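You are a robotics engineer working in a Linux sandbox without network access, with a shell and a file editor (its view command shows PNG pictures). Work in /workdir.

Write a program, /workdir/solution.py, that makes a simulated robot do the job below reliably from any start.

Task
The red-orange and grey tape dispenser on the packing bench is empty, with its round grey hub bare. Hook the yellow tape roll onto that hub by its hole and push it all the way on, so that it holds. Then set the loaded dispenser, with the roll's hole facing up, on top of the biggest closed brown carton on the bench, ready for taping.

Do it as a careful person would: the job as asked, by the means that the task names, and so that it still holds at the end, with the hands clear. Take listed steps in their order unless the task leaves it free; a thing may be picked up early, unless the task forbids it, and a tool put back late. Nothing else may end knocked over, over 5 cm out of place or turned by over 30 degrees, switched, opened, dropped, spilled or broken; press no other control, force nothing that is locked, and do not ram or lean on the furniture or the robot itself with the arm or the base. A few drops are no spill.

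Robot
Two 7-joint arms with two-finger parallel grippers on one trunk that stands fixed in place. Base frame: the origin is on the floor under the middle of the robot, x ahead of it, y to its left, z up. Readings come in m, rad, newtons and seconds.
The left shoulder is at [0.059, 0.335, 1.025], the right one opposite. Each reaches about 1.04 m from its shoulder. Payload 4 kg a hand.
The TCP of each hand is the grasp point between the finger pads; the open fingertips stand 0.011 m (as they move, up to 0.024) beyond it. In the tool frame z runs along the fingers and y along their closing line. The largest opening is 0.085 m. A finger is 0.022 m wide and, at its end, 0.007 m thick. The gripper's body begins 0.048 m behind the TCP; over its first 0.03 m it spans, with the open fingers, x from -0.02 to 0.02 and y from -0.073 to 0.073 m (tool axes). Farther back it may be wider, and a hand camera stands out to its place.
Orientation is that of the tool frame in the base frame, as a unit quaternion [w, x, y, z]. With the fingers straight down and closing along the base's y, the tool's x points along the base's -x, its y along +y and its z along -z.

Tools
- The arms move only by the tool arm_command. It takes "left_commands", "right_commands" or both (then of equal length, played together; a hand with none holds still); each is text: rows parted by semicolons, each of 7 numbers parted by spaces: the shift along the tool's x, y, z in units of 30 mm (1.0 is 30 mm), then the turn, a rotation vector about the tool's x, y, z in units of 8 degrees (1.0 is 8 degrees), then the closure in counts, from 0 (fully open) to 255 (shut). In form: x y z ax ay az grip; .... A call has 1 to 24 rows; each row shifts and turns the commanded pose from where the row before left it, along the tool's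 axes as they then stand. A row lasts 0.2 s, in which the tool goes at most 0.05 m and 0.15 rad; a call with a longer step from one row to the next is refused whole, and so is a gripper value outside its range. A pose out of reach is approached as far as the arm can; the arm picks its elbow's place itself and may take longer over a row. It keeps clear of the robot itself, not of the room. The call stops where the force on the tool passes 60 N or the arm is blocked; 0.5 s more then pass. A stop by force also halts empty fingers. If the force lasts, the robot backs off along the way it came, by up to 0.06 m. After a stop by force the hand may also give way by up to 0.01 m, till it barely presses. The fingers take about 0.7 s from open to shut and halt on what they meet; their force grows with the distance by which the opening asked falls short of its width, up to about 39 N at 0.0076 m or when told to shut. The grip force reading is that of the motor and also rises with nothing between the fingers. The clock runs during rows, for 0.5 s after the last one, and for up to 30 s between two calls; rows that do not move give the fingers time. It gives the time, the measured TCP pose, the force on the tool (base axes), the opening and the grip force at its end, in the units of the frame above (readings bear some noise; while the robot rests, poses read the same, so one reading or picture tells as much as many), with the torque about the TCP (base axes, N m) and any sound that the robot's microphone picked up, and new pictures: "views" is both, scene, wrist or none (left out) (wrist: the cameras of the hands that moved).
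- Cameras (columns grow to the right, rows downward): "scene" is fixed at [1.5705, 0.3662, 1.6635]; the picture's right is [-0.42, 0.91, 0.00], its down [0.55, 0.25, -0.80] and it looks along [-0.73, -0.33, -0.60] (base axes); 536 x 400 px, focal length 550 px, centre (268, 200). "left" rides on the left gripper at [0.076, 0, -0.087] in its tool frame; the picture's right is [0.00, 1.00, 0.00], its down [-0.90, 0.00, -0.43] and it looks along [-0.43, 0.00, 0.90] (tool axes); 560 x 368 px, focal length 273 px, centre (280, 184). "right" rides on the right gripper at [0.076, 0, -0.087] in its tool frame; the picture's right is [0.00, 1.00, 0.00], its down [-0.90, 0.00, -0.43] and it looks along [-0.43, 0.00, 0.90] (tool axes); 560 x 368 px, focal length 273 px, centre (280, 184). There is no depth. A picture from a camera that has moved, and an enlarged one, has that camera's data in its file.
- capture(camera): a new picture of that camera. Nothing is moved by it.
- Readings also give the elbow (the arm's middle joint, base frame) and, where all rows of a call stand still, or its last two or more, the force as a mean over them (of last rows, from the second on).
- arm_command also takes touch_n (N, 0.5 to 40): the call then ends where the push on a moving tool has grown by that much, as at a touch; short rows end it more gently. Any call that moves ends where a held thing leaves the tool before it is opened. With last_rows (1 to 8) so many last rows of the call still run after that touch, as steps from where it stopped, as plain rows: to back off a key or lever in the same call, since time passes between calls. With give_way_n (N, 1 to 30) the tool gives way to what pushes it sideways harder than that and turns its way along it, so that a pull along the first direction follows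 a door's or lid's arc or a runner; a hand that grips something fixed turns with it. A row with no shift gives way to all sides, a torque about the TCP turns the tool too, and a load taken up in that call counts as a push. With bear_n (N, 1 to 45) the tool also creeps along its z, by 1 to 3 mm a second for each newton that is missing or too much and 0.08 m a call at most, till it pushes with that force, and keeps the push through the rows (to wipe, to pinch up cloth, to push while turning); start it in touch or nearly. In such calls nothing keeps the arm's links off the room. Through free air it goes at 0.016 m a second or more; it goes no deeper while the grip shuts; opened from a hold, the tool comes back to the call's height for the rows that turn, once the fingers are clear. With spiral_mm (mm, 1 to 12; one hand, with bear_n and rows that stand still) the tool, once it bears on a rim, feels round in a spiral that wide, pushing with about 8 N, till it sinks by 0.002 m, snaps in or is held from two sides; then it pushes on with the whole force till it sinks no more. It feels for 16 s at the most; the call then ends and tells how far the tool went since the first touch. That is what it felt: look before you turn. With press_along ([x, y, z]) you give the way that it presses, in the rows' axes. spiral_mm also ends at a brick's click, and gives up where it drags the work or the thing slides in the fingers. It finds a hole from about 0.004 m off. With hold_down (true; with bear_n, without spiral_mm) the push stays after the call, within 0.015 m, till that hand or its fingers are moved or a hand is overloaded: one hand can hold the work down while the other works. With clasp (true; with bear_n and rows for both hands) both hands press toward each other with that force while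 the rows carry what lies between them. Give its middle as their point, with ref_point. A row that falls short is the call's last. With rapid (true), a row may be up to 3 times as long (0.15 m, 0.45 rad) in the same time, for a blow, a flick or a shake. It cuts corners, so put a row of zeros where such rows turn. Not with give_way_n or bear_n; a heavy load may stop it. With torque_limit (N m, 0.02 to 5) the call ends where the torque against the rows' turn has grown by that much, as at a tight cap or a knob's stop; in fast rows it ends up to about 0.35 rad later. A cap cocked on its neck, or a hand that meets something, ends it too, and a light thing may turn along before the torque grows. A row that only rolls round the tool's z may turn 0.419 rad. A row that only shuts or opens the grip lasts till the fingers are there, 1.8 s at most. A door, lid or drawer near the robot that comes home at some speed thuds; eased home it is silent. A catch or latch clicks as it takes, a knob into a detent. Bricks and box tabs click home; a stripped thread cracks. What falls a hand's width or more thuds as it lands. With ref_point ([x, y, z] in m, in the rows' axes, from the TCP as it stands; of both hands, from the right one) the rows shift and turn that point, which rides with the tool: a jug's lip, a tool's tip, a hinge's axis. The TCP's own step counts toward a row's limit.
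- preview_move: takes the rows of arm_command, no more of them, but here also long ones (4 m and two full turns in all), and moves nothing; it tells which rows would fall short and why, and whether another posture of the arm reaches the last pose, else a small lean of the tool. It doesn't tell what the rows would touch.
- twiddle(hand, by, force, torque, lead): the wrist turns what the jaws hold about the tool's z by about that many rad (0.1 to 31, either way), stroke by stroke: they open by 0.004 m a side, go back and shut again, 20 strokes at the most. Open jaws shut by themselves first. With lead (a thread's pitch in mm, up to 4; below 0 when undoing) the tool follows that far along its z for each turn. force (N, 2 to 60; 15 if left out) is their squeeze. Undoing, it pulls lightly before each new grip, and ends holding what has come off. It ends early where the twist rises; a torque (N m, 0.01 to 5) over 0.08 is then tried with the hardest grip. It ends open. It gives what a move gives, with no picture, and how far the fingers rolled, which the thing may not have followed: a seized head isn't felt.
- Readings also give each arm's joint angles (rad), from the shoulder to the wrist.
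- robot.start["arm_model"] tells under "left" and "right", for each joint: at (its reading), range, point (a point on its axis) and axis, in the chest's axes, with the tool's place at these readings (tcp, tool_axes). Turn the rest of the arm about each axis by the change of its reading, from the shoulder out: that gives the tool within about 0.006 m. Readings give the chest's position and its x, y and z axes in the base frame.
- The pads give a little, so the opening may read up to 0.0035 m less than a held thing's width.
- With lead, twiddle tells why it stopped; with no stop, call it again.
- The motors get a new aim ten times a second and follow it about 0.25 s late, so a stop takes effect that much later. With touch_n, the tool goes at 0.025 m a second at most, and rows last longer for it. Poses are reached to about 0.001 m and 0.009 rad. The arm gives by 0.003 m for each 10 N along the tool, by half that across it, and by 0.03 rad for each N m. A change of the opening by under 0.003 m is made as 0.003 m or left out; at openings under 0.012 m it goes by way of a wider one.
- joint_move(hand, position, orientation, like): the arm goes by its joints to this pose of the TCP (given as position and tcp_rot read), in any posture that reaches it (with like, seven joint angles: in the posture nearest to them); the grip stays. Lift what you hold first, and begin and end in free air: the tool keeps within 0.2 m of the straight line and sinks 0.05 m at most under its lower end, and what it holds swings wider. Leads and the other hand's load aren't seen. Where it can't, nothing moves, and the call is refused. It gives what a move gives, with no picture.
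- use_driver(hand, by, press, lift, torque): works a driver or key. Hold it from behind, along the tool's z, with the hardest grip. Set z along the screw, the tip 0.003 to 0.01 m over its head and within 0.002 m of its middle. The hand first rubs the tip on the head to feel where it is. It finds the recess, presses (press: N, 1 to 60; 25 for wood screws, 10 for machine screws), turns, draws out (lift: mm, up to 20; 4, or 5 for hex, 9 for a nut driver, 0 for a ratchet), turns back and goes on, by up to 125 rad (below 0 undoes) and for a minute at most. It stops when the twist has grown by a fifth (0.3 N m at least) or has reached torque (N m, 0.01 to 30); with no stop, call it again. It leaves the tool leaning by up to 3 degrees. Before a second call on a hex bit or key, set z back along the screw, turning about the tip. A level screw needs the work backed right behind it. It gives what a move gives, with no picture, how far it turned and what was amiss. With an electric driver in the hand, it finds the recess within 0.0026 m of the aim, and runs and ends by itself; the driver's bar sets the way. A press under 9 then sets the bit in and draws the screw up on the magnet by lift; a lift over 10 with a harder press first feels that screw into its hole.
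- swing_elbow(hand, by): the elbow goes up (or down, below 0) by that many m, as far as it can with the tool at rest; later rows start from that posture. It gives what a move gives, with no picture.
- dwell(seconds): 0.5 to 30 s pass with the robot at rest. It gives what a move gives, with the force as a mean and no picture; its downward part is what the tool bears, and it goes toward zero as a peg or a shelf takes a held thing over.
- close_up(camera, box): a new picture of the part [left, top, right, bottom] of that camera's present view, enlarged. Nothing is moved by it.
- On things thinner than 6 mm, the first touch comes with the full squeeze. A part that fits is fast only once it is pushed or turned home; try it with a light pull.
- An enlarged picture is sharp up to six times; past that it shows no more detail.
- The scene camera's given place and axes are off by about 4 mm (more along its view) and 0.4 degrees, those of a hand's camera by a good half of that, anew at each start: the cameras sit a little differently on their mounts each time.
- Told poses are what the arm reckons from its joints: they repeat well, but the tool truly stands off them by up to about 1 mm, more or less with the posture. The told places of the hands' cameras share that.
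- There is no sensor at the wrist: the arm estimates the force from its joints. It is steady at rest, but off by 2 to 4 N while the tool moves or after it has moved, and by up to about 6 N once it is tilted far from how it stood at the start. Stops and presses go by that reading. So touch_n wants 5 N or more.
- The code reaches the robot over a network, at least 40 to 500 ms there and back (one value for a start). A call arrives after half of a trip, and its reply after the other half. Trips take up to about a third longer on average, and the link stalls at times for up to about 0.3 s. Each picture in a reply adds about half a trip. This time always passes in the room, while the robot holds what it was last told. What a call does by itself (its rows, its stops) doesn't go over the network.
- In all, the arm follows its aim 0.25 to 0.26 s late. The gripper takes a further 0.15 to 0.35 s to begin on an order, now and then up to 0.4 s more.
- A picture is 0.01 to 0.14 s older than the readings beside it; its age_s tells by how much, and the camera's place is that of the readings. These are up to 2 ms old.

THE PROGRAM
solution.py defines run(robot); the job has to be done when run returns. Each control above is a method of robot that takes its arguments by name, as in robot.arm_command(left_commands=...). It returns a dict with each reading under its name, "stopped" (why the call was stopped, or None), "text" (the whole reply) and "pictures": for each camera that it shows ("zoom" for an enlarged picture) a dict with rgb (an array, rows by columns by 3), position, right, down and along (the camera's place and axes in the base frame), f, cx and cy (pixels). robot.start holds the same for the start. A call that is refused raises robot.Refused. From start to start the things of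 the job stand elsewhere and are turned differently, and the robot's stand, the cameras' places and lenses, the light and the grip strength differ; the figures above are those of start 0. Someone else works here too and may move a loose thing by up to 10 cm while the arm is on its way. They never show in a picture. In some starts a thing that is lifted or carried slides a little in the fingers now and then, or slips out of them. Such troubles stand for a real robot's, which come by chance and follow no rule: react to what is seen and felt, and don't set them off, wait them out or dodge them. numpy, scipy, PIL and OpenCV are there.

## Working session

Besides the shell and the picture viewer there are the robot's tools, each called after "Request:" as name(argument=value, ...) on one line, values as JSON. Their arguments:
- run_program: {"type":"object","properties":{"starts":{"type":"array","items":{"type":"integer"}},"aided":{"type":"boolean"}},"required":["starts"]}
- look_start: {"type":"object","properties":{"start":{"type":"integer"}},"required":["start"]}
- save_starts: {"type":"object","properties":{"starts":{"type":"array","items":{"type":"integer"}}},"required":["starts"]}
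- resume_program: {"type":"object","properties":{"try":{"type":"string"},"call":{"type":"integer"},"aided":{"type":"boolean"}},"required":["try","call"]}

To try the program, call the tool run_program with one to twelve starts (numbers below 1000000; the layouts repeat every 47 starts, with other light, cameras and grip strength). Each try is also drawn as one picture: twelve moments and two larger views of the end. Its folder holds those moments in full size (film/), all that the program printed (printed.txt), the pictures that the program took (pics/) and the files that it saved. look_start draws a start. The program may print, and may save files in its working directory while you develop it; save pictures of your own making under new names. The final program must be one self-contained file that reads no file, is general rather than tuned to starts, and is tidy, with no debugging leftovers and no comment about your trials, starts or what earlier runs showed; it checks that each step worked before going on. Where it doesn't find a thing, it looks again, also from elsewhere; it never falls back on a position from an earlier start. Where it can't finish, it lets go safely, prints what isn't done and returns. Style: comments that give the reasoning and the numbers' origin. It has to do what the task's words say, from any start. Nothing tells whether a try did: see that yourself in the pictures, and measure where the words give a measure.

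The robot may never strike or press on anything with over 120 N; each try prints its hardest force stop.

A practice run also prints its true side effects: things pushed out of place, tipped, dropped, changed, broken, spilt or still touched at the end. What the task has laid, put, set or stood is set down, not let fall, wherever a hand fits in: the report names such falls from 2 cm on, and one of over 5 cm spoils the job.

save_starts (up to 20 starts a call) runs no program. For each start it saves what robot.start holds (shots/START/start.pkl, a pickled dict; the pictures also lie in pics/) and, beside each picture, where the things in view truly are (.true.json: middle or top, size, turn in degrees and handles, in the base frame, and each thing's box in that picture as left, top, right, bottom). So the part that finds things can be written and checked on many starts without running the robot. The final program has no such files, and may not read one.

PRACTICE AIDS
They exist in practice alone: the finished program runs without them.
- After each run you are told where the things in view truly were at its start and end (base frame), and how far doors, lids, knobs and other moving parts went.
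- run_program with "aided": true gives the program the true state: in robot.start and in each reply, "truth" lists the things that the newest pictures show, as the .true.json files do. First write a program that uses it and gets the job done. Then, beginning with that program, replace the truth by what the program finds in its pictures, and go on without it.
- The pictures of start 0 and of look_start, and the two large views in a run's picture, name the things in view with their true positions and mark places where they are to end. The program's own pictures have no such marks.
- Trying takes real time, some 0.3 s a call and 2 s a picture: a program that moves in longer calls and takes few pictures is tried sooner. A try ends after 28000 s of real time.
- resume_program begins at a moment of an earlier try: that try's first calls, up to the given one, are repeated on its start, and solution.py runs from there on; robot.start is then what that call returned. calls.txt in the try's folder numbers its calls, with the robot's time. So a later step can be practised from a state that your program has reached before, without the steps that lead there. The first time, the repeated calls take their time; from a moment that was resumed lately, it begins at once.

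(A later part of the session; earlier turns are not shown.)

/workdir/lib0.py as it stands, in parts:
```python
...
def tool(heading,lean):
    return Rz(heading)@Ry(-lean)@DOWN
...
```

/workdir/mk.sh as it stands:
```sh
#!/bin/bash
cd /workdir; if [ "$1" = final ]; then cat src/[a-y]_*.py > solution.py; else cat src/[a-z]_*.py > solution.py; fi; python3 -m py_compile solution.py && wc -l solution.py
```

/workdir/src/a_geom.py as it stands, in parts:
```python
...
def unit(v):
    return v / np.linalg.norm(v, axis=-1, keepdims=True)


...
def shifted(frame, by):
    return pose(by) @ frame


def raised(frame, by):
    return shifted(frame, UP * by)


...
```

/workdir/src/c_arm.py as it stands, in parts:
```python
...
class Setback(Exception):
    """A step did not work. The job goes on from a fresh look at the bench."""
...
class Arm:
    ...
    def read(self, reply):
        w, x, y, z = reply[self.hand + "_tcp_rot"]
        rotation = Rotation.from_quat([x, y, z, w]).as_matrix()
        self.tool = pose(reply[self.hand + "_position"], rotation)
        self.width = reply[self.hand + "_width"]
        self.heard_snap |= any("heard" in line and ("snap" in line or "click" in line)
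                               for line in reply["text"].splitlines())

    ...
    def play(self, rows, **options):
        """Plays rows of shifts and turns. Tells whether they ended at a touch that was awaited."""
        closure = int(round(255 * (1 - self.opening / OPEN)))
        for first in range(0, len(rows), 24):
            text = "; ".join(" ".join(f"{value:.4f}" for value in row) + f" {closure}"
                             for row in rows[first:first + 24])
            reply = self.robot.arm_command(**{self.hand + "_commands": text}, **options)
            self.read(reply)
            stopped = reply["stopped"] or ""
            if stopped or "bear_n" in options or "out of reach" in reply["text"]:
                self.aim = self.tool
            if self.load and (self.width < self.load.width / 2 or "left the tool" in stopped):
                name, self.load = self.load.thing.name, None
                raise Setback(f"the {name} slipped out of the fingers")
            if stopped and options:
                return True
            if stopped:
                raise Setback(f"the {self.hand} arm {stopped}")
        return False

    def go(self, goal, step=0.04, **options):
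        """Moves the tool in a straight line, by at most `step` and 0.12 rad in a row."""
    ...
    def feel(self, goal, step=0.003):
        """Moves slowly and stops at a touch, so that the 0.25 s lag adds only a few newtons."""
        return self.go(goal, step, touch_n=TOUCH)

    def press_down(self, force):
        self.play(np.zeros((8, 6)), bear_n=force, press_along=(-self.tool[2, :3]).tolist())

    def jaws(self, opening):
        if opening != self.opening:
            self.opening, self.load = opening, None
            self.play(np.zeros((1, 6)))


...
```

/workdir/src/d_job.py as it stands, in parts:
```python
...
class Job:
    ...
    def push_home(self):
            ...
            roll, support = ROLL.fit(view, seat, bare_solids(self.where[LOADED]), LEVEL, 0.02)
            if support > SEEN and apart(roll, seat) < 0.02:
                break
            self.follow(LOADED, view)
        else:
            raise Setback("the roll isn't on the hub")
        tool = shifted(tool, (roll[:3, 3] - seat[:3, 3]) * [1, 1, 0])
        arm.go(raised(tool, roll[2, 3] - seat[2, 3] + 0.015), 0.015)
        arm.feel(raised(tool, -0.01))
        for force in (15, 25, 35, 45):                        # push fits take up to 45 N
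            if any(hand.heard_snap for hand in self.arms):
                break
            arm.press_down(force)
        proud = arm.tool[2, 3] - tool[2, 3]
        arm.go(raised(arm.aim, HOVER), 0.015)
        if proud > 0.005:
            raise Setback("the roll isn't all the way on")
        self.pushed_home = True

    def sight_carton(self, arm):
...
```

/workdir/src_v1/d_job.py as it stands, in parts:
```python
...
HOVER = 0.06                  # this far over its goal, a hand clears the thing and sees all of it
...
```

```bash
cd /workdir && cat src/b_vision.py && cat src/z_dev.py
```

```text
# ---- Pictures ------------------------------------------------------------------------------
# The part of the bench that the arms can work on, searched in cells of 4 mm.
CELL = 0.004
GRID = np.stack(np.meshgrid(np.arange(0.44, 1.20, CELL), np.arange(-0.56, 0.70, CELL),
                            indexing="ij"), -1)


def project(picture, points):
    """Column and row of points in a picture; far outside it for points behind the camera."""
    offset = np.asarray(points) - picture["position"]
    depth = np.maximum(offset @ picture["along"], 1e-3)
    across = np.stack([offset @ picture["right"], offset @ picture["down"]], -1)
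    return across * (picture["f"] / depth)[..., None] + [picture["cx"], picture["cy"]]


def sample(image, pixels):
    """Values at a two-dimensional array of pixel places; 0 outside the image."""
    pixels = np.clip(pixels - 0.5, -9, 9999).astype(np.float32)   # pixel 0 spans 0 to 1
    return cv2.remap(image, pixels, None, cv2.INTER_LINEAR, borderValue=0)


def on_plane(z):
    return np.dstack([GRID, np.full(GRID.shape[:2], z)])


def wood_colour(picture):
    """The colour of the lit bench top in a wide picture: that camera's white balance."""
    rgb = sample(picture["rgb"], project(picture, on_plane(BENCH))).reshape(-1, 3).astype(float)
    red, green, blue = rgb.T
    rgb = rgb[(blue > 0.3 * red) & (blue < 0.7 * red) & (green > 0.7 * red)]
    if len(rgb) < 500:
        return None
    return np.median(rgb[rgb[:, 0] >= np.percentile(rgb[:, 0], 40)], axis=0)


def silhouette(picture, solids):
    """Marks the pixels that solids cover, each taken as convex."""
    mask = np.zeros(picture["rgb"].shape[:2], np.uint8)
    for solid in solids:
        corners = np.clip(project(picture, solid.points()), -9999, 9999).astype(np.int32)
        cv2.fillConvexPoly(mask, cv2.convexHull(corners), 1)
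    return mask


class View:
    """A picture with maps (0 to 1) of the things' colours and of where no finger is in the way."""

    def __init__(self, picture, wood, fingers=()):
        self.picture, self.eye = picture, np.asarray(picture["position"], float)
        self.rgb = cv2.GaussianBlur(picture["rgb"].astype(np.float32), (0, 0), 0.8)
        relative = (self.rgb + 3) / (wood + 3).astype(np.float32)
        total = relative.sum(axis=2)
        blue = relative[..., 2] / total
        # Wood, lit or shaded, has hue 0 +- 0.01; the carton 0.03, the red wall over 0.1 and the
        # tape -0.1. The term 0.29 takes out the wood's own change from pale to dark grain.
        hue = (relative[..., 0] - relative[..., 1]) / total + 0.29 * (blue - 1 / 3)
        lit = np.clip((total - 0.25) / 0.2, 0, 1)              # colour is noise in the dark

        def ramp(value, low, high):
            return np.clip((value - low) / (high - low), 0, 1)

        coloured = ramp(blue, 0.48, 0.42)
        self.maps = {"yellow": ramp(hue, -0.025, -0.075) * lit * coloured,
                     "red": ramp(hue, 0.07, 0.17),
                     "brown": ramp(hue, 0.008, 0.022) * ramp(hue, 0.15, 0.10) * coloured,
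                     "grey": ramp(blue, 0.42, 0.52),
                     "wood": ramp(np.abs(hue), 0.025, 0.015) * ramp(blue, 0.45, 0.41) * lit}
        self.open = cv2.erode(1 - silhouette(picture, fingers), np.ones((7, 7)), borderValue=0)
        self.maps = {colour: image * self.open for colour, image in self.maps.items()}
        self.maps["light"] = np.log(total)
        self.maps["light grey"] = self.maps["light"] + self.maps["grey"]

    def pixels(self, points):
        return project(self.picture, points)

    def shows(self, points):
        """Which points lie in the picture and not behind a finger."""
        return sample(self.open, self.pixels(points)[None])[0] > 0

    def screened(self, points, solids):
        """Which points lie behind a solid."""
        sight = self.eye - points
        steps = np.arange(0.002, 0.25, 0.003)                  # finer than the thinnest wall
        line = points[:, None] + unit(sight)[:, None] * steps[:, None]
        before_camera = steps < np.linalg.norm(sight, axis=1)[:, None]
        inside = [(solid.distance(line) == 0) & before_camera for solid in solids]
        return np.any(inside, axis=(0, 2))

    def from_above(self, image, z):
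        """A map of the picture as it lies on the level plane at height z."""
        return sample(image, self.pixels(on_plane(z)))


# ---- Outlines ------------------------------------------------------------------------------
# An outline is a list of (colour, points, tangents, inward) in the thing's frame, as seen from an
# eye in that frame: the colour's map rises across the edge in the inward direction.
def ring_edge(colour, radius, z, inward, count, keep=None):
    points = circle(radius, z, count)
    radial = unit(points * [1, 1, 0])
    chosen = np.ones(count, bool) if keep is None else keep(points, radial)
    return colour, points[chosen], np.cross(UP, radial)[chosen], -inward * radial[chosen]


def box_edges(colour, low, high, eye, spacing):
    """The silhouette of a box: the edges between a face that is seen and one that is not."""
    corners, edges = np.array([low, high], float), []
    facing = [(eye < corners[0]), (eye > corners[1])]
    for along in range(3):
        a, b = (along + 1) % 3, (along + 2) % 3
        for i, j in np.ndindex(2, 2):
            if facing[i][a] != facing[j][b]:
                length = corners[1, along] - corners[0, along]
                count = max(int(length / spacing), 1)
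                points = np.zeros((count, 3))
                points[:, along] = corners[0, along] + (np.arange(count) + 0.5) * length / count
                points[:, a], points[:, b] = corners[i, a], corners[j, b]
                edges.append((colour, points, np.tile(np.eye(3)[along], (count, 1)),
                              unit(corners.mean(axis=0) - points)))
    return edges


def tape_edges(eye, foot):
    top = foot + ROLL_HEIGHT

    def side_seen(points, radial):
        return np.sum((eye - points) * radial, axis=1) > 0

    return [ring_edge("yellow", ROLL_OUTER, top, 1, 72, lambda *a: ~side_seen(*a)),
            ring_edge("yellow", ROLL_OUTER, foot + 0.001, 1, 72, side_seen),
            ring_edge("yellow", ROLL_CORE, top, -1, 60)]


def roll_outline(eye):
    """The hole's lower rim fixes the tilt, and is what has to meet the hub."""
    return tape_edges(eye, 0.0) + [ring_edge("light", ROLL_HOLE, ROLL_HEIGHT, -1, 60),
                                   ring_edge("any", ROLL_HOLE, 0.0, 1, 72)]


def hub_edges():
    return [ring_edge("light", HUB_INNER, HUB_TOP, -1, 48),
            ring_edge("light grey", HUB_OUTER, HUB_TOP, 1, 48)]


def bare_outline(eye):
    return box_edges("red", *WALL, eye, 0.004) + hub_edges()


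def loaded_outline(eye):
    return box_edges("red", *WALL, eye, 0.004) + tape_edges(eye, SEAT)


def carton_outline(eye):
    return box_edges("brown", CARTON * [-0.5, -0.5, 0], CARTON * [0.5, 0.5, 1], eye, 0.006)


# ---- Finding a thing in a picture ----------------------------------------------------------
# What a fit may change, of x, y, z and the three turns.
SHIFTING, SLIDING, LEVEL, FREE = [0, 1, 2], [0, 1, 5], [0, 1, 2, 5], [0, 1, 2, 3, 4, 5]
ALL_ROUND = np.arange(0, 360, 8) * DEG


def nudged(frame, step):
    """A pose after a small shift and a small turn about its own origin, both in base axes."""
    return pose(frame[:3, 3] + step[:3], turn(step[3:]) @ frame[:3, :3])


def patch(low, high):
    """Points that fill a level rectangle."""
    axes = [np.arange(a + CELL / 2, b, CELL) for a, b in zip(low, high)]
    return np.stack(np.meshgrid(*axes), -1).reshape(-1, 2)


def annulus(inner, outer):
    points = patch((-outer, -outer), (outer, outer))
    radius = np.linalg.norm(points, axis=1)
    return points[(radius >= inner) & (radius <= outer)]


class Thing:
    """How a thing looks and where it can be pinched.

    Each of its `parts` is (colour, height, points in its frame, weight); `ring` is the wall to
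    pinch: (inner radius, outer radius, top, how deep a finger may go inside).
    """

    def __init__(self, name, solids, outline, parts=(), yaws=(), ring=None, rough=0.0015):
        self.name, self.solids, self.outline = name, solids, outline
        self.parts, self.yaws, self.ring, self.rough = parts, yaws, ring, rough
        # The radius that it takes up when it swings about its axis.
        self.sweep = np.linalg.norm(points_of(solids(np.eye(4)))[:, :2], axis=1).max()

    def search(self, view, level):
        """The three poses on a level at which most parts show their colours, best first."""
        reach = int(max(np.linalg.norm(part[2], axis=1).max() for part in self.parts) / CELL) + 2
        scores = np.zeros((len(self.yaws),) + GRID.shape[:2], np.float32)
        for colour, height, points, weight in self.parts:
            image = view.from_above(view.maps[colour], level + height)
            for score, yaw in zip(scores, self.yaws):
                cells = np.rint(points @ turn(UP * yaw)[:2, :2].T / CELL).astype(int) + reach
                kernel = np.zeros((2 * reach + 1,) * 2, np.float32)
                np.add.at(kernel, tuple(cells.T), weight / len(points))
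                score += cv2.filter2D(image, -1, kernel, borderType=cv2.BORDER_CONSTANT)
        best, poses = scores.max(axis=0), []
        while len(poses) < 3 and best.max() > 0.45:
            i, j = np.unravel_index(best.argmax(), best.shape)
            poses.append(flat_pose(*GRID[i, j], level, self.yaws[scores[:, i, j].argmax()]))
            best[np.linalg.norm(GRID - GRID[i, j], axis=2) < 0.06] = 0
        return poses

    def edges(self, view, frame, others, window):
        """The outline that is not screened: colours, points, normals and where its edges lie.

        The last is a distance along the normal in pixels; NaN where there is no edge, and
        infinite where the picture doesn't show the point.
        """
        edges = [e for e in self.outline(at(np.linalg.inv(frame), view.eye)) if len(e[1])]
        colours = np.concatenate([[e[0]] * len(e[1]) for e in edges])
        points, tangents, inward = (np.vstack([e[k] for e in edges]) for k in (1, 2, 3))
        seen = ~view.screened(at(frame, points), self.solids(frame) + list(others))
        shown = view.shows(at(frame, points))[seen]
        if shown.sum() < 30:
            return None
        colours, points, tangents, inward = (a[seen] for a in (colours, points, tangents, inward))
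        pixels = view.pixels(at(frame, points))
        along = unit(view.pixels(at(frame, points + 1e-3 * tangents)) - pixels)
        normals = along[:, ::-1] * [1, -1]
        toward = view.pixels(at(frame, points + 1e-3 * inward)) - pixels
        normals *= np.where(np.sum(toward * normals, axis=1) < 0, -1, 1)[:, None]

        # The picture's gradient says where an edge lies; the step in colour, whether it is ours.
        offsets = np.arange(-window - 2, window + 2.01, 0.5)
        line = pixels[:, None] + offsets[:, None] * normals[:, None]
        rgb = sample(view.rgb, line)
        strength = np.linalg.norm(rgb[:, 5:-3] - rgb[:, 3:-5], axis=2)
        for colour in set(colours) - {"any"}:
            rows = colours == colour
            value = sample(view.maps[colour], line[rows])
            step = (value[:, 8:] - value[:, :-8]) / (0.2 if "light" in colour else 0.5)
            strength[rows] *= np.clip(step, 0, 1) ** 2
        offsets = offsets[4:-4]
        best = np.argmax(np.sqrt(strength) * (1 - 0.5 * (offsets / window) ** 2), axis=1)
        rows, best = np.arange(len(best)), np.clip(best, 1, len(offsets) - 2)
        near = strength[rows[:, None], best[:, None] + [-1, 0, 1]]
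        curve = np.minimum(near[:, 0] - 2 * near[:, 1] + near[:, 2], -1e-6)
        off = offsets[best] + np.clip(0.25 * (near[:, 0] - near[:, 2]) / curve, -0.5, 0.5)
        off[near[:, 1] < 2.5] = np.nan                         # no more than the picture's grain
        return colours, points, normals, np.where(shown, off, np.inf)

    def fit(self, view, frame, others=(), freedom=SLIDING, within=0.012, whole=False):
        """Moves a pose, at first up to `within` off, till the outline lies on the picture's edges.

        Returns the pose and its support: the share of the visible outline that lies on an edge.
        With `whole`, what the picture doesn't show counts against it: a part of another thing may
        look like a part of this one.
        """
        scale = view.picture["f"] / np.linalg.norm(at(frame, UP * 0.05) - view.eye)   # px per m
        size = np.array([1, 1, 1, 15, 15, 15])[freedom] * 1e-3   # steps that move a rim by 1 mm
        for window in np.geomspace(max(within * scale, 4.0), 3.0, 7):
            found = self.edges(view, frame, others, window)
            if found is None:
                return frame, 0.0
            points, normals, off = (a[np.isfinite(found[3])] for a in found[1:])
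            pixels = view.pixels(at(frame, points))
            slopes = np.stack([np.sum((view.pixels(at(nudged(frame, np.eye(6)[k] * s), points))
                                       - pixels) * normals, axis=1)
                               for k, s in zip(freedom, size)], axis=1)
            step = np.zeros(len(freedom))
            for spread in np.geomspace(window, max(window / 5, 0.7), 6):
                weighted = slopes.T * (1 + ((off - slopes @ step) / spread) ** 2) ** -2   # robust
                step = np.linalg.solve(weighted @ slopes + 0.05 * np.eye(len(step)), weighted @ off)
            change = np.zeros(6)
            change[freedom] = step * size
            frame = nudged(frame, change)
        found = self.edges(view, frame, others, 4.0)
        if found is None:
            return frame, 0.0
        colours, off = (a[whole | ~np.isinf(found[3])] for a in (found[0], found[3]))
        on_edge = np.abs(off) < max(1.5, self.rough * scale)
        # A colour that is missing altogether rules the thing out: a lone roll is no dispenser.
        shares = [2 * on_edge[colours == colour].mean() for colour in set(colours) - {"any"}
                  if np.sum(colours == colour) >= 15]
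        return frame, min(shares + [on_edge.mean()])

    def find(self, view, levels, others=(), guesses=()):
        """The best fit on these levels, from a search of the whole picture and other guesses."""
        guesses = [guess for level in levels for guess in self.search(view, level)] + list(guesses)
        fits = [self.fit(view, guess, others, within=0.015, whole=True) for guess in guesses]
        return max(fits, key=lambda found: found[1], default=(None, 0.0))


WALL_PATCH = patch(WALL[0][:2], WALL[1][:2])
TAPE_PATCH = annulus(ROLL_CORE + 0.002, ROLL_OUTER - 0.002)
HUB_PATCH = annulus(0, HUB_OUTER)
CARTON_PATCH = patch(-CARTON[:2] / 2, CARTON[:2] / 2)
HUB_DEPTH = HUB_TOP - HUB_SPOKES - 0.004      # keeps a fingertip in the hub off its spokes

ROLL = Thing("roll", roll_solids, roll_outline,
             [("yellow", ROLL_HEIGHT, TAPE_PATCH, 1.0), ("yellow", ROLL_HEIGHT, HUB_PATCH, -1.0)],
             [0.0], (ROLL_HOLE, ROLL_OUTER, ROLL_HEIGHT, 0.025))
BARE = Thing("dispenser", bare_solids, bare_outline,
             [("red", 0.068, WALL_PATCH, 0.45), ("red", 0.04, WALL_PATCH, 0.15),
              ("grey", HUB_TOP, HUB_PATCH, 0.4),
              ("grey", 0.068, patch((0.062, 0.025), (0.082, 0.06)), 0.1),
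              ("wood", 0.068, WALL_PATCH, -0.4), ("grey", 0.068, WALL_PATCH, -0.4)],
             ALL_ROUND)
LOADED = Thing("loaded dispenser", loaded_solids, loaded_outline,
               [("red", 0.068, WALL_PATCH, 0.4), ("yellow", SEAT + ROLL_HEIGHT, TAPE_PATCH, 0.5),
                ("grey", HUB_TOP, HUB_PATCH, 0.2), ("yellow", HUB_TOP, HUB_PATCH, -0.5)],
               ALL_ROUND, (HUB_INNER, ROLL_OUTER, HUB_TOP, HUB_DEPTH))
BIG_CARTON = Thing("big carton", carton_solids, carton_outline,
                   [("brown", CARTON[2], CARTON_PATCH, 0.5), ("brown", 0.0, CARTON_PATCH, 0.5),
                    ("wood", CARTON[2], CARTON_PATCH, -0.5)], ALL_ROUND[ALL_ROUND < np.pi],
                   rough=0.003)

HUB = Thing("hub", bare_solids, lambda eye: hub_edges())
# The frame swings freely about the hub while that is held, so it tells nothing about the hold.
IN_HAND = {ROLL: ROLL,
           LOADED: Thing("roll on the hub", loaded_solids, lambda eye: tape_edges(eye, SEAT))}


class Clutter:
    """Whatever else stands on the bench, taken to be as tall as the open carton's flaps."""
    TOP = BENCH + 0.2

    def __init__(self, views, known):
        bare, other, floor = np.zeros((3,) + GRID.shape[:2], bool)
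        for view in views:
            seen = view.from_above(view.open & (1 - silhouette(view.picture, known)), BENCH) > 0
            wood, grey = (view.from_above(view.maps[c], BENCH) > 0.5 for c in ("wood", "grey"))
            bare |= seen & wood
            floor |= seen & grey
            other |= seen & ~wood & ~grey
        under_known = np.any([s.distance(on_plane(BENCH + 0.01)) < 0.04 for s in known], axis=0)
        self.to_clutter = self.distances(other & ~bare & ~floor & ~under_known)
        self.to_bench_edge = self.distances(~bare & ~under_known)

    @staticmethod
    def distances(cells):
        """Each cell's distance from the marked ones, less specks and lines under 2 cm wide."""
        cells = cv2.morphologyEx(cells.astype(np.uint8), cv2.MORPH_OPEN, np.ones((5, 5)))
        return cv2.distanceTransform(1 - cells, cv2.DIST_L2, 5) * CELL

    @staticmethod
    def cells(points):
        index = np.rint((points[..., :2] - GRID[0, 0]) / CELL).astype(int)
        return tuple(np.clip(index, 0, np.array(GRID.shape[:2]) - 1).T)

    def distance(self, points):
        return np.hypot(self.to_clutter[self.cells(points)], np.maximum(points[:, 2] - self.TOP, 0))

    def bare_radius(self, spot):
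        """How far round a spot the bench top goes on with nothing unknown on it."""
        return self.to_bench_edge[self.cells(spot)]




# ================= development logging =================
import pickle as _pk, time as _tm, traceback as _tb
import builtins as _bi
_OUT = open('log.txt', 'w')
def print(*a):
    _bi.print(*a, file=_OUT, flush=True)
    if str(a[0]).startswith(('Set', 'Done', 'Not', 'Trace')): _bi.print(*a)
_LOG = []; _S = {'truth': {}, 'n': 0, 'depth': 0}
_NAMES = {'roll': 'wide tape roll', 'dispenser': 'dispenser hub', 'loaded dispenser': 'dispenser hub', 'big carton': 'big carton', 'hub': 'dispenser hub', 'roll on the hub': 'dispenser hub'}
class _Proxy:
    def __init__(s, r): s.r = r; s.start = r.start; s.Refused = r.Refused
    def __getattr__(s, name):
        def call(**kw):
            o = getattr(s.r, name)(**kw); _S['n'] += 1
            if 'truth' in o and name == 'capture':
                _S['truth'] = T = {t['name']: t for t in o['truth']}
                print(f"[{_S['n']}] capture {kw['camera']}", ' '.join(f"{n.split()[-1]}={T[n]['centre']}/{T[n].get('yaw')}/{T[n].get('tilt')}" for n in ['wide tape roll', 'tape dispenser', 'big carton'] if n in T))
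            elif name == 'capture': print(f"[{_S['n']}] capture {kw['camera']}")
            else:
                h = kw.get('hand') or ('left' if 'left_commands' in kw else 'right')
                opts = {k: v for k, v in kw.items() if k in ('touch_n', 'bear_n')}
                rows = kw.get(h + '_commands', '').count(';') + 1
                print(f"[{_S['n']}] t{o['clock']} {h} {name[:5]} r{rows} {opts or ''} p{o[h+'_position']} F{o[h+'_force']} w{o[h+'_width']} q{np.round(o[h+'_joint angles'],1).tolist()}")
            for l in o['text'].split('\n'):
                if l.strip() and not l.startswith(('clock', 'left_', 'right_', 'chest', 'left joints', 'right joints', 'picture', 'truth', 'taken', 'stops so')): print('      !', l[:200])
            return o
        return call
def _wrap(cls, name, after):
    f = getattr(cls, name)
    def g(*a, **k):
        _S['depth'] += 1
        try: r = f(*a, **k)
        finally: _S['depth'] -= 1
        after(r, *a, **k); return r
    setattr(cls, name, g)
def _fitlog(kind):
    def after(r, thing, view, x, *a, **k):
        if _S['depth']: return
        F, q = r; T = getattr(view, 'truth', {}).get(_NAMES[thing.name]); e = ''
        if F is None: return
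        if T:
            h = {'wide tape roll': 0.03, 'dispenser hub': 0.033, 'big carton': 0.065}[T['name']]
            e = f"err {np.round((at(F, UP*h) - T['centre'])*1000, 1)}"
        _LOG.append(dict(kind=kind, n=view.n, thing=thing.name, guess=x, frame=F, q=q))
        print(f"      {kind} [{view.n}] {thing.name} q{q:.2f} {np.round(F[:3,3],4)} yaw {yaw_of(F)/DEG:.0f} tilt {tilt_of(F)/DEG:.1f} {e}")
    return after
_wrap(Thing, 'fit', _fitlog('fit')); _wrap(Thing, 'find', _fitlog('find'))
_view = Job.view
def _v(job, arm=None):
    v = _view(job, arm); v.n = _S['n']; v.truth = _S['truth']; cam = arm.hand if arm else 'scene'
    _LOG.append(dict(kind='view', pic={**v.picture, 'rgb': cv2.imencode('.png', v.picture['rgb'])[1]}, n=v.n, cam=cam, tool=arm.tool if arm else None, width=arm.width if arm else None, truth=v.truth, wood=job.wood.get(cam), step=_S.get('step'),
                     where={t.name: f for t, f in job.where.items()}, loads=[(a.load.thing.name, a.load.frame(a.tool)) for a in job.arms if a.load]))
    return v
Job.view = _v
def _announce(name):
    f = getattr(Job, name)
    def g(*a, **k):
        print('==', name); _S['step'] = name; return f(*a, **k)
    setattr(Job, name, g)
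for _n in ['survey', 'take', 'thread_roll', 'push_home', 'deliver', 'meeting_place', 'unload', 'stand_back', 'set_down', 'let_go']:
    if hasattr(Job, _n): _announce(_n)
_run = run
def run(robot):
    try: _run(_Proxy(robot))
    except Exception: print(_tb.format_exc())
    _pk.dump(_LOG, open('log.pkl', 'wb'))
```

```bash
cd /workdir && cat exp_push.py; cat dg.py; cat lg.sh; ls runs | tail -30
```

```text
import numpy as np
from scipy.spatial.transform import Rotation
H='right'
def run(robot):
    o=robot.start
    def R():
        w,x,y,z=o[H+'_tcp_rot']; return Rotation.from_quat([x,y,z,w]).as_matrix()
    def show(tag):
        z=R()[:,2]
        print(tag,o['clock'],o[H+'_position'],'F',o[H+'_force'],'M',o[H+'_moment'],'lean %.1f'%np.degrees(np.arccos(-z[2])),(o['stopped'] or '')[-60:],[l for l in o['text'].split('\n') if 'heard' in l])
    def mv(v,n,**k):
        nonlocal o
        d=R().T@np.array(v)/0.03/n
        o=robot.arm_command(**{H+'_commands':'; '.join([f"{d[0]:.4f} {d[1]:.4f} {d[2]:.4f} 0 0 0 0"]*n)},**k); show(k.get('bear_n',k.get('touch_n','')))
    def truth():
        T={t['name']:t for t in robot.capture(camera=H)['truth']}; print('   ',[(T[n]['centre'],T[n].get('tilt')) for n in ('wide tape roll','dispenser hub')])
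    show('start')
    h=R()[:,2]*[1,1,0]; h/=np.linalg.norm(h)
    mv(-h*0.0004*18,8,bear_n=20,press_along=(-R()[2]).tolist())
    o=robot.dwell(seconds=1); show('dwell')
    mv([0,0,0.012],2); 
    mv([0,0,0.012],2); 
    mv(h*0.0004*18,2); 
    mv([0,0,-0.04],12,touch_n=7)
    for F in (20,26,30,34,37,40):
        mv((-h*0.4+[0,0,-1])*0.07,24,touch_n=F)
        if 'heard' in o['text']: break
    truth()
    mv((-h*0.4+[0,0,-1])*0.012,3)
    mv((-h*0.4+[0,0,-1])*0.07,24,touch_n=40)
    mv([0,0,0.012],2); 
import sys,re,glob
for d in sorted(sum([glob.glob(f'runs/{a}*') for a in sys.argv[1:]],[])):
    try: L=open(d+'/log.txt').read().split('\n')
    except FileNotFoundError: continue
    steps=''.join({'survey':'S','take':'t','thread_roll':'T','push_home':'P','deliver':'D','meeting_place':'M','unload':'U','stand_back':'','set_down':'d','let_go':'l'}.get(l[3:],'?') for l in L if l.startswith('== '))
    fits=[re.match(r'\s+fit \[(\d+)\] (.*) q([\d.]+) .* tilt ([\d.]+)',l) for l in L]; fits=[m for m in fits if m]
    best={}
    for m in fits: k=(m[1],m[2]); best[k]=max(best.get(k,(0,0)),(float(m[3]),float(m[4])))
    low=[f'{k[1].split()[-1]}[{k[0]}]{v[0]}' for k,v in best.items() if v[0]<0.65]
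    tilt=max((v[1] for v in best.values()),default=0)
    F=max(abs(float(x)) for l in L for m in [re.search(r' F\[(.*?)\]',l)] if m for x in m[1].split(','))
    print(d[5:],steps,'hubs',sum(k[1]=='hub' for k in best),'snap',sum('snap' in l for l in L),'bear',sum('bear_n' in l for l in L),f'tilt {tilt} F{F}',' '.join(low),[l[:70] for l in L if l.startswith(('Setback','Not','Trace')) or ('!' in l and 'snap' not in l and 'so far' not in l and 'changed by' not in l)])
#!/bin/bash
# compact view of a run's log
sed -e 's/ arm_c / /' -e "s/{'touch_n': 7.0}/T/" -e 's/the force on the tool changed by as much as was asked.*/TOUCH/' -e 's/; the commanded pose.*//' -e 's/ q\[.*//' -e 's/carton=[^ ]* [^ ]* [^ ]*//' -e 's/  */ /g' $1/log.txt
004_start2
005_start13
006_start0
007_start0
008_start0
009_start0
010_start0
011_start0
011_start2
012_start1
012_start13
012_start19
012_start26
012_start28
012_start9
013_start28
014_start28
015_start13
015_start9
016_start15
016_start28
016_start30
016_start34
016_start38
016_start41
016_start42
016_start44
017_start30
018_start30
019_start30
```

```bash
cd /workdir && cat runs/019_start30/printed.txt; ./lg.sh runs/016_start30 | sed -n 1,140p
```

```text
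start 64.4 [0.8323, -0.1186, 0.7896] F [-0.4, -0.3, 1.5] M [-0.04, -0.12, 0.1] lean 30.0 ose now lies on the row's line, as far along as the tool got []
20 66.8 [0.8319, -0.119, 0.7893] F [0.1, 2.9, 18.5] M [-0.06, 0.06, 0.04] lean 31.3  []
dwell 68.5 [0.8319, -0.1191, 0.7893] F [0.0, 2.8, 18.6] M [-0.05, 0.06, 0.03] lean 31.3  []
 69.6 [0.8298, -0.1204, 0.7893] F [2.7, 1.5, 8.3] M [0.01, 0.06, 0.1] lean 30.9  []
 70.8 [0.8265, -0.1233, 0.7926] F [-0.2, -0.6, 1.4] M [0.0, 0.03, 0.09] lean 30.1  []
 71.9 [0.8325, -0.1191, 0.7925] F [1.1, -2.0, 0.8] M [0.13, 0.07, 0.22] lean 30.1  []
7 73.5 [0.8332, -0.1188, 0.7894] F [-0.8, -0.2, 0.6] M [0.07, -0.15, 0.21] lean 30.3 ose now lies on the row's line, as far along as the tool got []
20 76.2 [0.8317, -0.1201, 0.7893] F [-0.9, 0.0, 3.0] M [-0.1, -0.06, 0.02] lean 30.8 ose now lies on the row's line, as far along as the tool got []
26 79.4 [0.8322, -0.1201, 0.7895] F [-0.4, -0.1, 2.8] M [0.06, 0.04, 0.06] lean 32.3 ose now lies on the row's line, as far along as the tool got []
30 83.0 [0.8314, -0.1206, 0.7886] F [-0.1, -0.4, 2.8] M [0.1, 0.1, 0.11] lean 34.8 ose now lies on the row's line, as far along as the tool got ['heard: snap']
    [([0.831, -0.122, 0.743], 0), ([0.831, -0.122, 0.743], None)]
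 84.7 [0.8313, -0.1206, 0.7885] F [1.2, 1.3, 12.1] M [0.27, 0.2, 0.11] lean 35.6  []
40 88.9 [0.8313, -0.1223, 0.7887] F [0.3, -1.0, 3.4] M [0.09, 0.18, 0.18] lean 38.8 ose now lies on the row's line, as far along as the tool got []
 90.0 [0.8309, -0.1217, 0.7987] F [-0.5, -0.3, -0.1] M [0.04, -0.06, 0.07] lean 38.6  []
[1] t4.5 left joint r1 p[0.5698, 0.3599, 1.0799] F[-0.9, -1.1, 0.5] w0.0851
[2] t9.4 right joint r1 p[0.5702, -0.3603, 1.0802] F[0.3, 0.0, 0.0] w0.0851
== survey
[3] capture scene roll=[0.67, 0.23, 0.74]/-90.0/0 dispenser=[0.845, -0.104, 0.749]/-13.0/0 
[4] capture left roll=[0.67, 0.23, 0.74]/-90.0/0 dispenser=[0.845, -0.104, 0.749]/-13.0/0 
[5] capture right roll=[0.67, 0.23, 0.74]/-90.0/0 dispenser=[0.845, -0.104, 0.749]/-13.0/0 
 find [3] loaded dispenser q0.00 [ 0.8327 -0.1279 0.71 ] yaw -13 tilt 0.0 err [ 2.7 -8.9 0. ]
 find [4] loaded dispenser q0.00 [ 0.8191 -0.1254 0.71 ] yaw -13 tilt 0.0 err [-10.9 -6.4 0. ]
 find [5] loaded dispenser q0.00 [ 0.8272 -0.1184 0.71 ] yaw -13 tilt 0.0 err [-2.8 0.6 0. ]
 find [3] roll q0.64 [0.6737 0.2295 0.71 ] yaw 8 tilt 0.0 err [ 3.7 -0.5 0. ]
 find [4] roll q0.84 [0.6646 0.2292 0.71 ] yaw 15 tilt 0.0 err [-5.4 -0.8 0. ]
 find [3] dispenser q0.67 [ 0.8353 -0.1203 0.71 ] yaw -14 tilt 0.0 err [ 5.3 -1.3 0. ]
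 find [4] dispenser q0.62 [ 0.8219 -0.1172 0.71 ] yaw -14 tilt 0.0 err [-8.1 1.8 0. ]
 find [5] dispenser q0.93 [ 0.8256 -0.118 0.71 ] yaw -13 tilt 0.0 err [-4.4 1. 0. ]
 find [3] big carton q0.90 [ 0.7226 -0.323 0.71 ] yaw 146 tilt 0.0 err [ 7.6 -3. -0. ]
 find [4] big carton q0.38 [0.9782 0.4075 0.71 ] yaw -0 tilt 0.0 err [263.2 727.5 -0. ]
 find [5] big carton q0.59 [ 0.7137 -0.3181 0.71 ] yaw 146 tilt 0.0 err [-1.3 1.9 -0. ]
== thread_roll
== take
[6] t29.3 right r16 p[0.6894, 0.1921, 0.8356] F[0.4, 0.2, -1.0] w0.0851
[7] t30.2 right r1 p[0.6896, 0.1895, 0.8327] F[-0.2, 0.3, 0.5] w0.0851
[8] t32.1 right r1 p[0.6896, 0.1895, 0.8327] F[-0.2, 0.4, 0.5] w0.0462
[9] capture right roll=[0.67, 0.23, 0.74]/-90.0/0 dispenser=[0.845, -0.104, 0.749]/-13.0/0 
 fit [9] roll q0.94 [0.6672 0.2293 0.71 ] yaw 65 tilt 0.0 err [-2.8 -0.7 0. ]
[10] t33.8 right r2 p[0.6939, 0.1906, 0.812] F[-0.1, 0.1, 1.3] w0.0462
[11] t36.8 right r11 T p[0.6943, 0.1904, 0.773] F[0.3, -0.3, 0.3] w0.0462
[12] t38.5 right r1 p[0.6941, 0.1902, 0.7739] F[1.0, -1.4, 1.8] w0.0233
[13] t39.9 right r3 p[0.6936, 0.1906, 0.7931] F[-0.6, 0.0, -1.0] w0.0233
[14] t43.0 right r11 p[0.7707, -0.0494, 0.8779] F[0.3, -0.1, -2.0] w0.0233
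[15] capture right roll=[0.762, -0.003, 0.844]/-111.0/0 dispenser=[0.845, -0.104, 0.749]/-13.0/0 
 fit [15] roll q0.99 [ 0.7593 -0.002 0.8122] yaw 41 tilt 0.7 err [-2.7 0.6 -1.9]
 fit [15] roll q0.99 [ 0.7593 -0.002 0.8122] yaw 41 tilt 0.7 err [-2.7 0.6 -1.8]
 fit [15] dispenser q0.81 [ 0.8286 -0.1191 0.7074] yaw -14 tilt 0.0 err [-1.4 -0.1 -2.6]
 fit [15] hub q0.92 [ 0.8285 -0.1185 0.7085] yaw -14 tilt 0.0 err [-1.5 0.5 -1.5]
[16] t45.6 right r6 p[0.84, -0.1658, 0.8779] F[0.4, 0.2, -3.2] w0.0233
[17] capture right roll=[0.83, -0.12, 0.844]/-111.0/0 dispenser=[0.845, -0.104, 0.749]/-13.0/0 
 fit [17] roll q0.99 [ 0.828 -0.1194 0.8121] yaw 39 tilt 0.3 err [-2. 0.8 -1.9]
 fit [17] roll q0.99 [ 0.828 -0.1193 0.812 ] yaw 39 tilt 0.2 err [-2. 0.8 -2. ]
[18] t47.4 right r3 p[0.8408, -0.1663, 0.8547] F[-0.6, -0.3, -2.2] w0.0233
[19] t52.2 right r21 T p[0.8419, -0.1661, 0.8043] F[-0.3, -0.5, 0.5] w0.0233
 ! stopped in row 20 (right hand): TOUCH
[20] t53.3 right r1 p[0.8413, -0.1665, 0.8063] F[-0.6, 0.0, -1.5] w0.0233
== let_go
[21] t55.0 right r1 p[0.841, -0.1663, 0.8074] F[-0.2, 0.7, -0.5] w0.0451
[22] t56.7 right r4 p[0.841, -0.1661, 0.8673] F[-0.1, -0.1, 1.3] w0.0451
== push_home
[23] t58.4 right r3 p[0.8312, -0.1176, 0.8491] F[-1.4, 0.5, 0.6] w0.0451
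[24] t59.9 right r1 p[0.83, -0.1173, 0.8484] F[-1.3, 0.0, -0.2] w0.0851
[25] capture right roll=[0.832, -0.121, 0.745]/-110.0/0 dispenser=[0.847, -0.106, 0.749]/-13.0/0 
 fit [25] roll q1.00 [ 0.8299 -0.1209 0.7117] yaw -14 tilt 0.0 err [-2.1 0.1 -3.3]
[26] t61.9 right r4 p[0.8322, -0.1192, 0.8025] F[-0.5, -0.2, -0.1] w0.0851
[27] t64.4 right r9 T p[0.8323, -0.1186, 0.7895] F[-0.4, -0.3, 1.5] w0.0851
 ! stopped in row 9 (right hand): TOUCH
[28] t66.8 right r8 {'bear_n': 15} p[0.8333, -0.1187, 0.7892] F[-6.6, -1.9, 15.6] w0.0855
[29] t69.1 right r8 {'bear_n': 25} p[0.8351, -0.1182, 0.789] F[-10.2, -2.6, 24.7] w0.0855
[30] t71.9 right r8 {'bear_n': 35} p[0.8388, -0.1177, 0.7895] F[0.2, 0.8, 2.0] w0.0851
 ! stops so far: 1
 ! stopped in row 8 (right hand): the arm was blocked (hand on something outside)
[31] t74.8 right r8 {'bear_n': 45} p[0.8471, -0.1163, 0.7884] F[-1.3, 0.8, 1.9] w0.0851
 ! heard: snap
 ! stops so far: 2
 ! stopped in row 8 (right hand): the arm was blocked (hand on something outside)
[32] t76.5 right r5 p[0.8466, -0.1153, 0.8472] F[-0.7, 1.0, -1.1] w0.0851
 ! stops so far: 2
== deliver
== take
[33] t78.8 right r4 p[0.8308, -0.1615, 0.8442] F[-0.1, 1.1, 0.4] w0.0851
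 ! stops so far: 2
[34] t80.3 right r1 p[0.8308, -0.1615, 0.8442] F[-0.3, 1.1, 0.4] w0.0533
 ! stops so far: 2
[35] capture right roll=[0.845, -0.118, 0.743]/-115.0/0 dispenser=[0.859, -0.102, 0.749]/-10.0/0 
 fit [35] loaded dispenser q0.95 [ 0.8427 -0.1179 0.71 ] yaw -10 tilt 0.0 err [-2.3 0.1 0. ]
[36] t82.0 right r2 p[0.8419, -0.1609, 0.8243] F[0.7, -0.2, 1.3] w0.0533
 ! stops so far: 2
[37] t84.9 right r11 T p[0.8422, -0.1609, 0.7836] F[0.4, -0.1, 1.2] w0.0533
 ! stops so far: 2
[38] t90.7 right r1 p[0.8421, -0.1608, 0.7837] F[-0.4, 0.7, -0.8] w0.0311
 ! stops so far: 2
[39] t92.0 right r3 p[0.842, -0.1614, 0.803] F[-0.4, 0.0, -5.0] w0.0311
 ! stops so far: 2
[40] t94.0 right r6 p[0.8416, -0.1615, 0.9316] F[-0.4, -0.7, -4.3] w0.0311
 ! stops so far: 2
[41] t97.0 right r11 p[0.7059, -0.3706, 0.9358] F[-0.6, 1.2, -4.3] w0.0311
 ! stops so far: 2
[42] capture right roll=[0.709, -0.33, 0.894]/-117.0/0 dispenser=[0.725, -0.315, 0.9]/-16.0/0 
 fit [42] roll on the hub q1.00 [ 0.7073 -0.3289 0.8601] yaw -14 tilt 0.5 err [-1.5 1.3 -0.9]
 fit [42] roll on the hub q1.00 [ 0.7073 -0.3288 0.8601] yaw -14 tilt 0.5 err [-1.5 1.3 -0.9]
[43] capture scene roll=[0.71, -0.329, 0.894]/-117.0/0 dispenser=[0.726, -0.315, 0.9]/-16.0/0 
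 fit [43] roll on the hub q0.75 [ 0.7149 -0.3373 0.8601] yaw -14 tilt 0.5 err [ 5.2 -8.2 -0.9]
 fit [43] big carton q0.86 [ 0.7228 -0.3224 0.71 ] yaw 146 tilt 0.0 err [ 7.8 -2.4 -0. ]
== set_down
[44] t99.2 right r2 p[0.7, -0.3624, 0.932] F[0.6, -0.2, -3.3] w0.0311
 ! stops so far: 2
[45] t102.0 right r12 T p[0.7003, -0.3622, 0.9126] F[-1.3, 0.2, 4.2] w0.0314
 ! stops so far: 2
 ! stopped in row 10 (right hand): TOUCH
== let_go
[46] t103.4 right r1 p[0.6999, -0.3621, 0.9122] F[-0.6, 0.4, 0.9] w0.0536
 ! stops so far: 2
[47] t104.9 right r4 p[0.6999, -0.362, 0.9724] F[1.2, 0.1, 0.1] w0.0536
 ! stops so far: 2
== stand_back
== stand_back
[48] t107.0 right r5 p[0.5697, -0.3609, 1.0804] F[2.0, 0.4, -0.5] w0.0536
 ! stops so far: 2
[49] t108.5 right r1 p[0.5699, -0.3609, 1.08] F[1.5, -0.1, -0.2] w0.0851
 ! stops so far: 2
== survey
[50] capture scene roll=[0.704, -0.319, 0.873]/-117.0/0 dispenser=[0.721, -0.306, 0.879]/-20.0/0 
[51] capture left roll=[0.704, -0.319, 0.873]/-117.0/0 dispenser=[0.721, -0.306, 0.879]/-20.0/0 
[52] capture right roll=[0.704, -0.319, 0.873]/-117.0/0 dispenser=[0.721, -0.306, 0.879]/-20.0/0 
 find [50] loaded dispenser q0.74 [ 0.7094 -0.3254 0.838 ] yaw -19 tilt 0.0 err [ 5.4 -6.4 -2. ]
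 find [51] loaded dispenser q0.00 [ 0.7024 -0.3207 0.8368] yaw -14 tilt 0.4 err [-1.6 -1.5 -3.2]
 find [52] loaded dispenser q0.92 [ 0.704 -0.3175 0.8368] yaw -20 tilt 0.4 err [ 0. 1.7 -3.2]
 find [50] big carton q0.86 [ 0.7228 -0.3225 0.71 ] yaw 146 tilt 0.0 err [ 7.8 -2.5 -0. ]
 find [51] big carton q0.49 [ 0.7107 -0.3182 0.71 ] yaw 145 tilt 0.0 err [-4.3 1.8 -0. ]
 find [52] big carton q0.70 [ 0.7236 -0.3042 0.71 ] yaw 146 tilt 0.0 err [ 8.6 15.8 -0. ]
Done: the loaded dispenser stands on the big carton.
```

```bash
cd /workdir && python3 dg.py 016 015 012 && python3 - <<'EOF'
import re
p='src/c_arm.py'; s=open(p).read()
old=s[s.index("    def press_down(self, force):"):s.index("    def jaws(self, opening):")]
new='''    def press(self, touching, force):
        """Pushes straight down with a force, from a pose that just touches, and eases off again.

        The leaning arm gives by 1.1 mm a newton upward and by 0.4 of that away from the robot. So
        the stroke slants back toward the robot: a plumb one would shove the work along the bench.
        """
        give = 0.0011 * (UP + 0.4 * unit(touching[:3, 2] * [1, 1, 0]))
        preload = max(force - 40, 0)                          # touch_n goes no higher than 40
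        self.go(shifted(touching, give * 3))                  # sets the lean right again, too
        self.go(shifted(self.aim, -give * (preload + 3) * (preload > 0)), 0.005)
        self.go(shifted(self.aim, -give * 60), 0.003, touch_n=force - preload)

'''
s=s.replace(old,new)
s=s.replace('''if stopped or "bear_n" in options or "out of reach" in reply["text"]:''','''if stopped or "out of reach" in reply["text"]:''')
open(p,'w').write(s)
p='src/d_job.py'; s=open(p).read()
old=s[s.index("        arm.feel(raised(tool, -0.01))\n"):s.index("        self.pushed_home = True\n")]
new='''        arm.feel(raised(tool, -0.01))
        touching = raised(tool, arm.tool[2, 3] - tool[2, 3])
        for force in (20, 30, 40, 50):                        # push fits take up to 45 N
            if any(hand.heard_snap for hand in self.arms):
                break
            arm.press(touching, force)
        proud = arm.tool[2, 3] - tool[2, 3]
        arm.go(raised(tool, HOVER), 0.015)
        if abs(proud) > 0.005:
            raise Setback("the roll isn't all the way on")
'''
s=s.replace(old,new)
open(p,'w').write(s)
EOF
sed -i "s/'bear',sum('bear_n' in l for l in L)/'push',[int(m[1]) for l in L for m in [re.search(r\"touch_n': (\\\\d\\\\d)\",l)] if m]/" dg.py; grep -n push dg.py | cut -c1-300; ./mk.sh
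```

```text
012_start1 STtlPDtdlS hubs 0 snap 1 bear 3 tilt 1.5 F14.6  ['      ! stopped in row 8 (right hand): the arm was blocked (hand on so', '      ! stopped in row 8 (right hand): the arm was blocked (hand on so']
012_start13 STtlPDtdlS hubs 0 snap 1 bear 0 tilt 4.7 F4.9  []
012_start19 STtlPDtdlS hubs 0 snap 1 bear 3 tilt 1.8 F24.2  ['      ! stopped in row 8 (left hand): the arm was blocked (hand on som']
012_start26 STtlPDtdlS hubs 0 snap 1 bear 3 tilt 1.8 F35.2 dispenser[15]0 []
012_start28 S?tdddddlSTtlPDt hubs 5 snap 1 bear 0 tilt 28.5 F32.9  ["Setback: the dispenser doesn't come to stand", '      ! stopped in row 6 (right hand): the arm was blocked (hand on so', 'Setback: the right arm stopped: stopped in row 6 (right hand): the arm', '      ! stopped in row 2 (right hand): the arm was blocked (hand on so', 'Traceback (most recent call last):']
012_start9 STtlPDtdlS hubs 0 snap 1 bear 0 tilt 0.9 F5.9  []
015_start13 S hubs 0 snap 0 bear 0 tilt 0 F3.2  []
015_start9 S hubs 0 snap 0 bear 0 tilt 0 F4.0  []
016_start15 STtlPDtdlS hubs 1 snap 1 bear 4 tilt 1.0 F34.8 hub[44]0.63 carton[44]0.62 ['      ! stopped in row 8 (right hand): the arm was blocked (hand on so']
016_start28 STtlPDMtdltdlS hubs 1 snap 1 bear 0 tilt 1.1 F4.9 dispenser[45]0.59 carton[53]0.55 []
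016_start30 STtlPDtdlS hubs 1 snap 1 bear 4 tilt 0.7 F24.7  ['      ! stopped in row 8 (right hand): the arm was blocked (hand on so', '      ! stopped in row 8 (right hand): the arm was blocked (hand on so']
016_start34 STtlPDtdlS hubs 1 snap 1 bear 0 tilt 0.9 F5.1  []
016_start38 STtlPDtdlS hubs 1 snap 1 bear 0 tilt 0.6 F4.3  []
016_start41 STtlPDtdlS hubs 2 snap 1 bear 4 tilt 0.6 F25.1  ['      ! stopped in row 8 (right hand): the arm was blocked (hand on so', '      ! stopped in row 8 (right hand): the arm was blocked (hand on so']
016_start42 STtlPDtdlS hubs 1 snap 1 bear 0 tilt 1.1 F3.2  []
016_start44 STtlPDMtdltdlS hubs 1 snap 1 bear 4 tilt 1.2 F24.6  ['      ! stopped in row 8 (left hand): the arm was blocked (hand on som', '      ! stopped in row 8 (left hand): the arm was blocked (hand on som']
5:    steps=''.join({'survey':'S','take':'t','thread_roll':'T','push_home':'P','deliver':'D','meeting_place':'M','unload':'U','stand_back':'','set_down':'d','let_go':'l'}.get(l[3:],'?') for l in L if l.startswith('== '))
12:    print(d[5:],steps,'hubs',sum(k[1]=='hub' for k in best),'snap',sum('snap' in l for l in L),'push',[int(m[1]) for l in L for m in [re.search(r"touch_n': (\d\d)",l)] if m],f'tilt {tilt} F{F}',' '.join(low),[l[:70] for l in L if l.startswith(('Setback','Not','Trace')) or ('!' in l and 'snap' not
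1235 solution.py
```

```bash
cd /workdir && wc -l src/*; python3 - <<'EOF'
p='src/c_arm.py'; s=open(p).read()
s=s.replace('''        preload = max(force - 40, 0)                          # touch_n goes no higher than 40
        self.go(shifted(touching, give * 3))                  # sets the lean right again, too
        self.go(shifted(self.aim, -give * (preload + 3) * (preload > 0)), 0.005)
        self.go(shifted(self.aim, -give * 60), 0.003, touch_n=force - preload)
''','''        self.go(shifted(touching, 3 * give))                  # each stop leaves the lean a bit off
        if force > 40:                                        # the most that touch_n takes
            self.go(shifted(touching, (40 - force) * give), 0.005)
        self.go(shifted(self.aim, -60 * give), 0.003, touch_n=min(force, 40))
''')
open(p,'w').write(s)
EOF
./mk.sh
```

```text
  192 src/a_geom.py
  355 src/b_vision.py
  189 src/c_arm.py
  431 src/d_job.py
   68 src/z_dev.py
 1235 total
1235 solution.py
```

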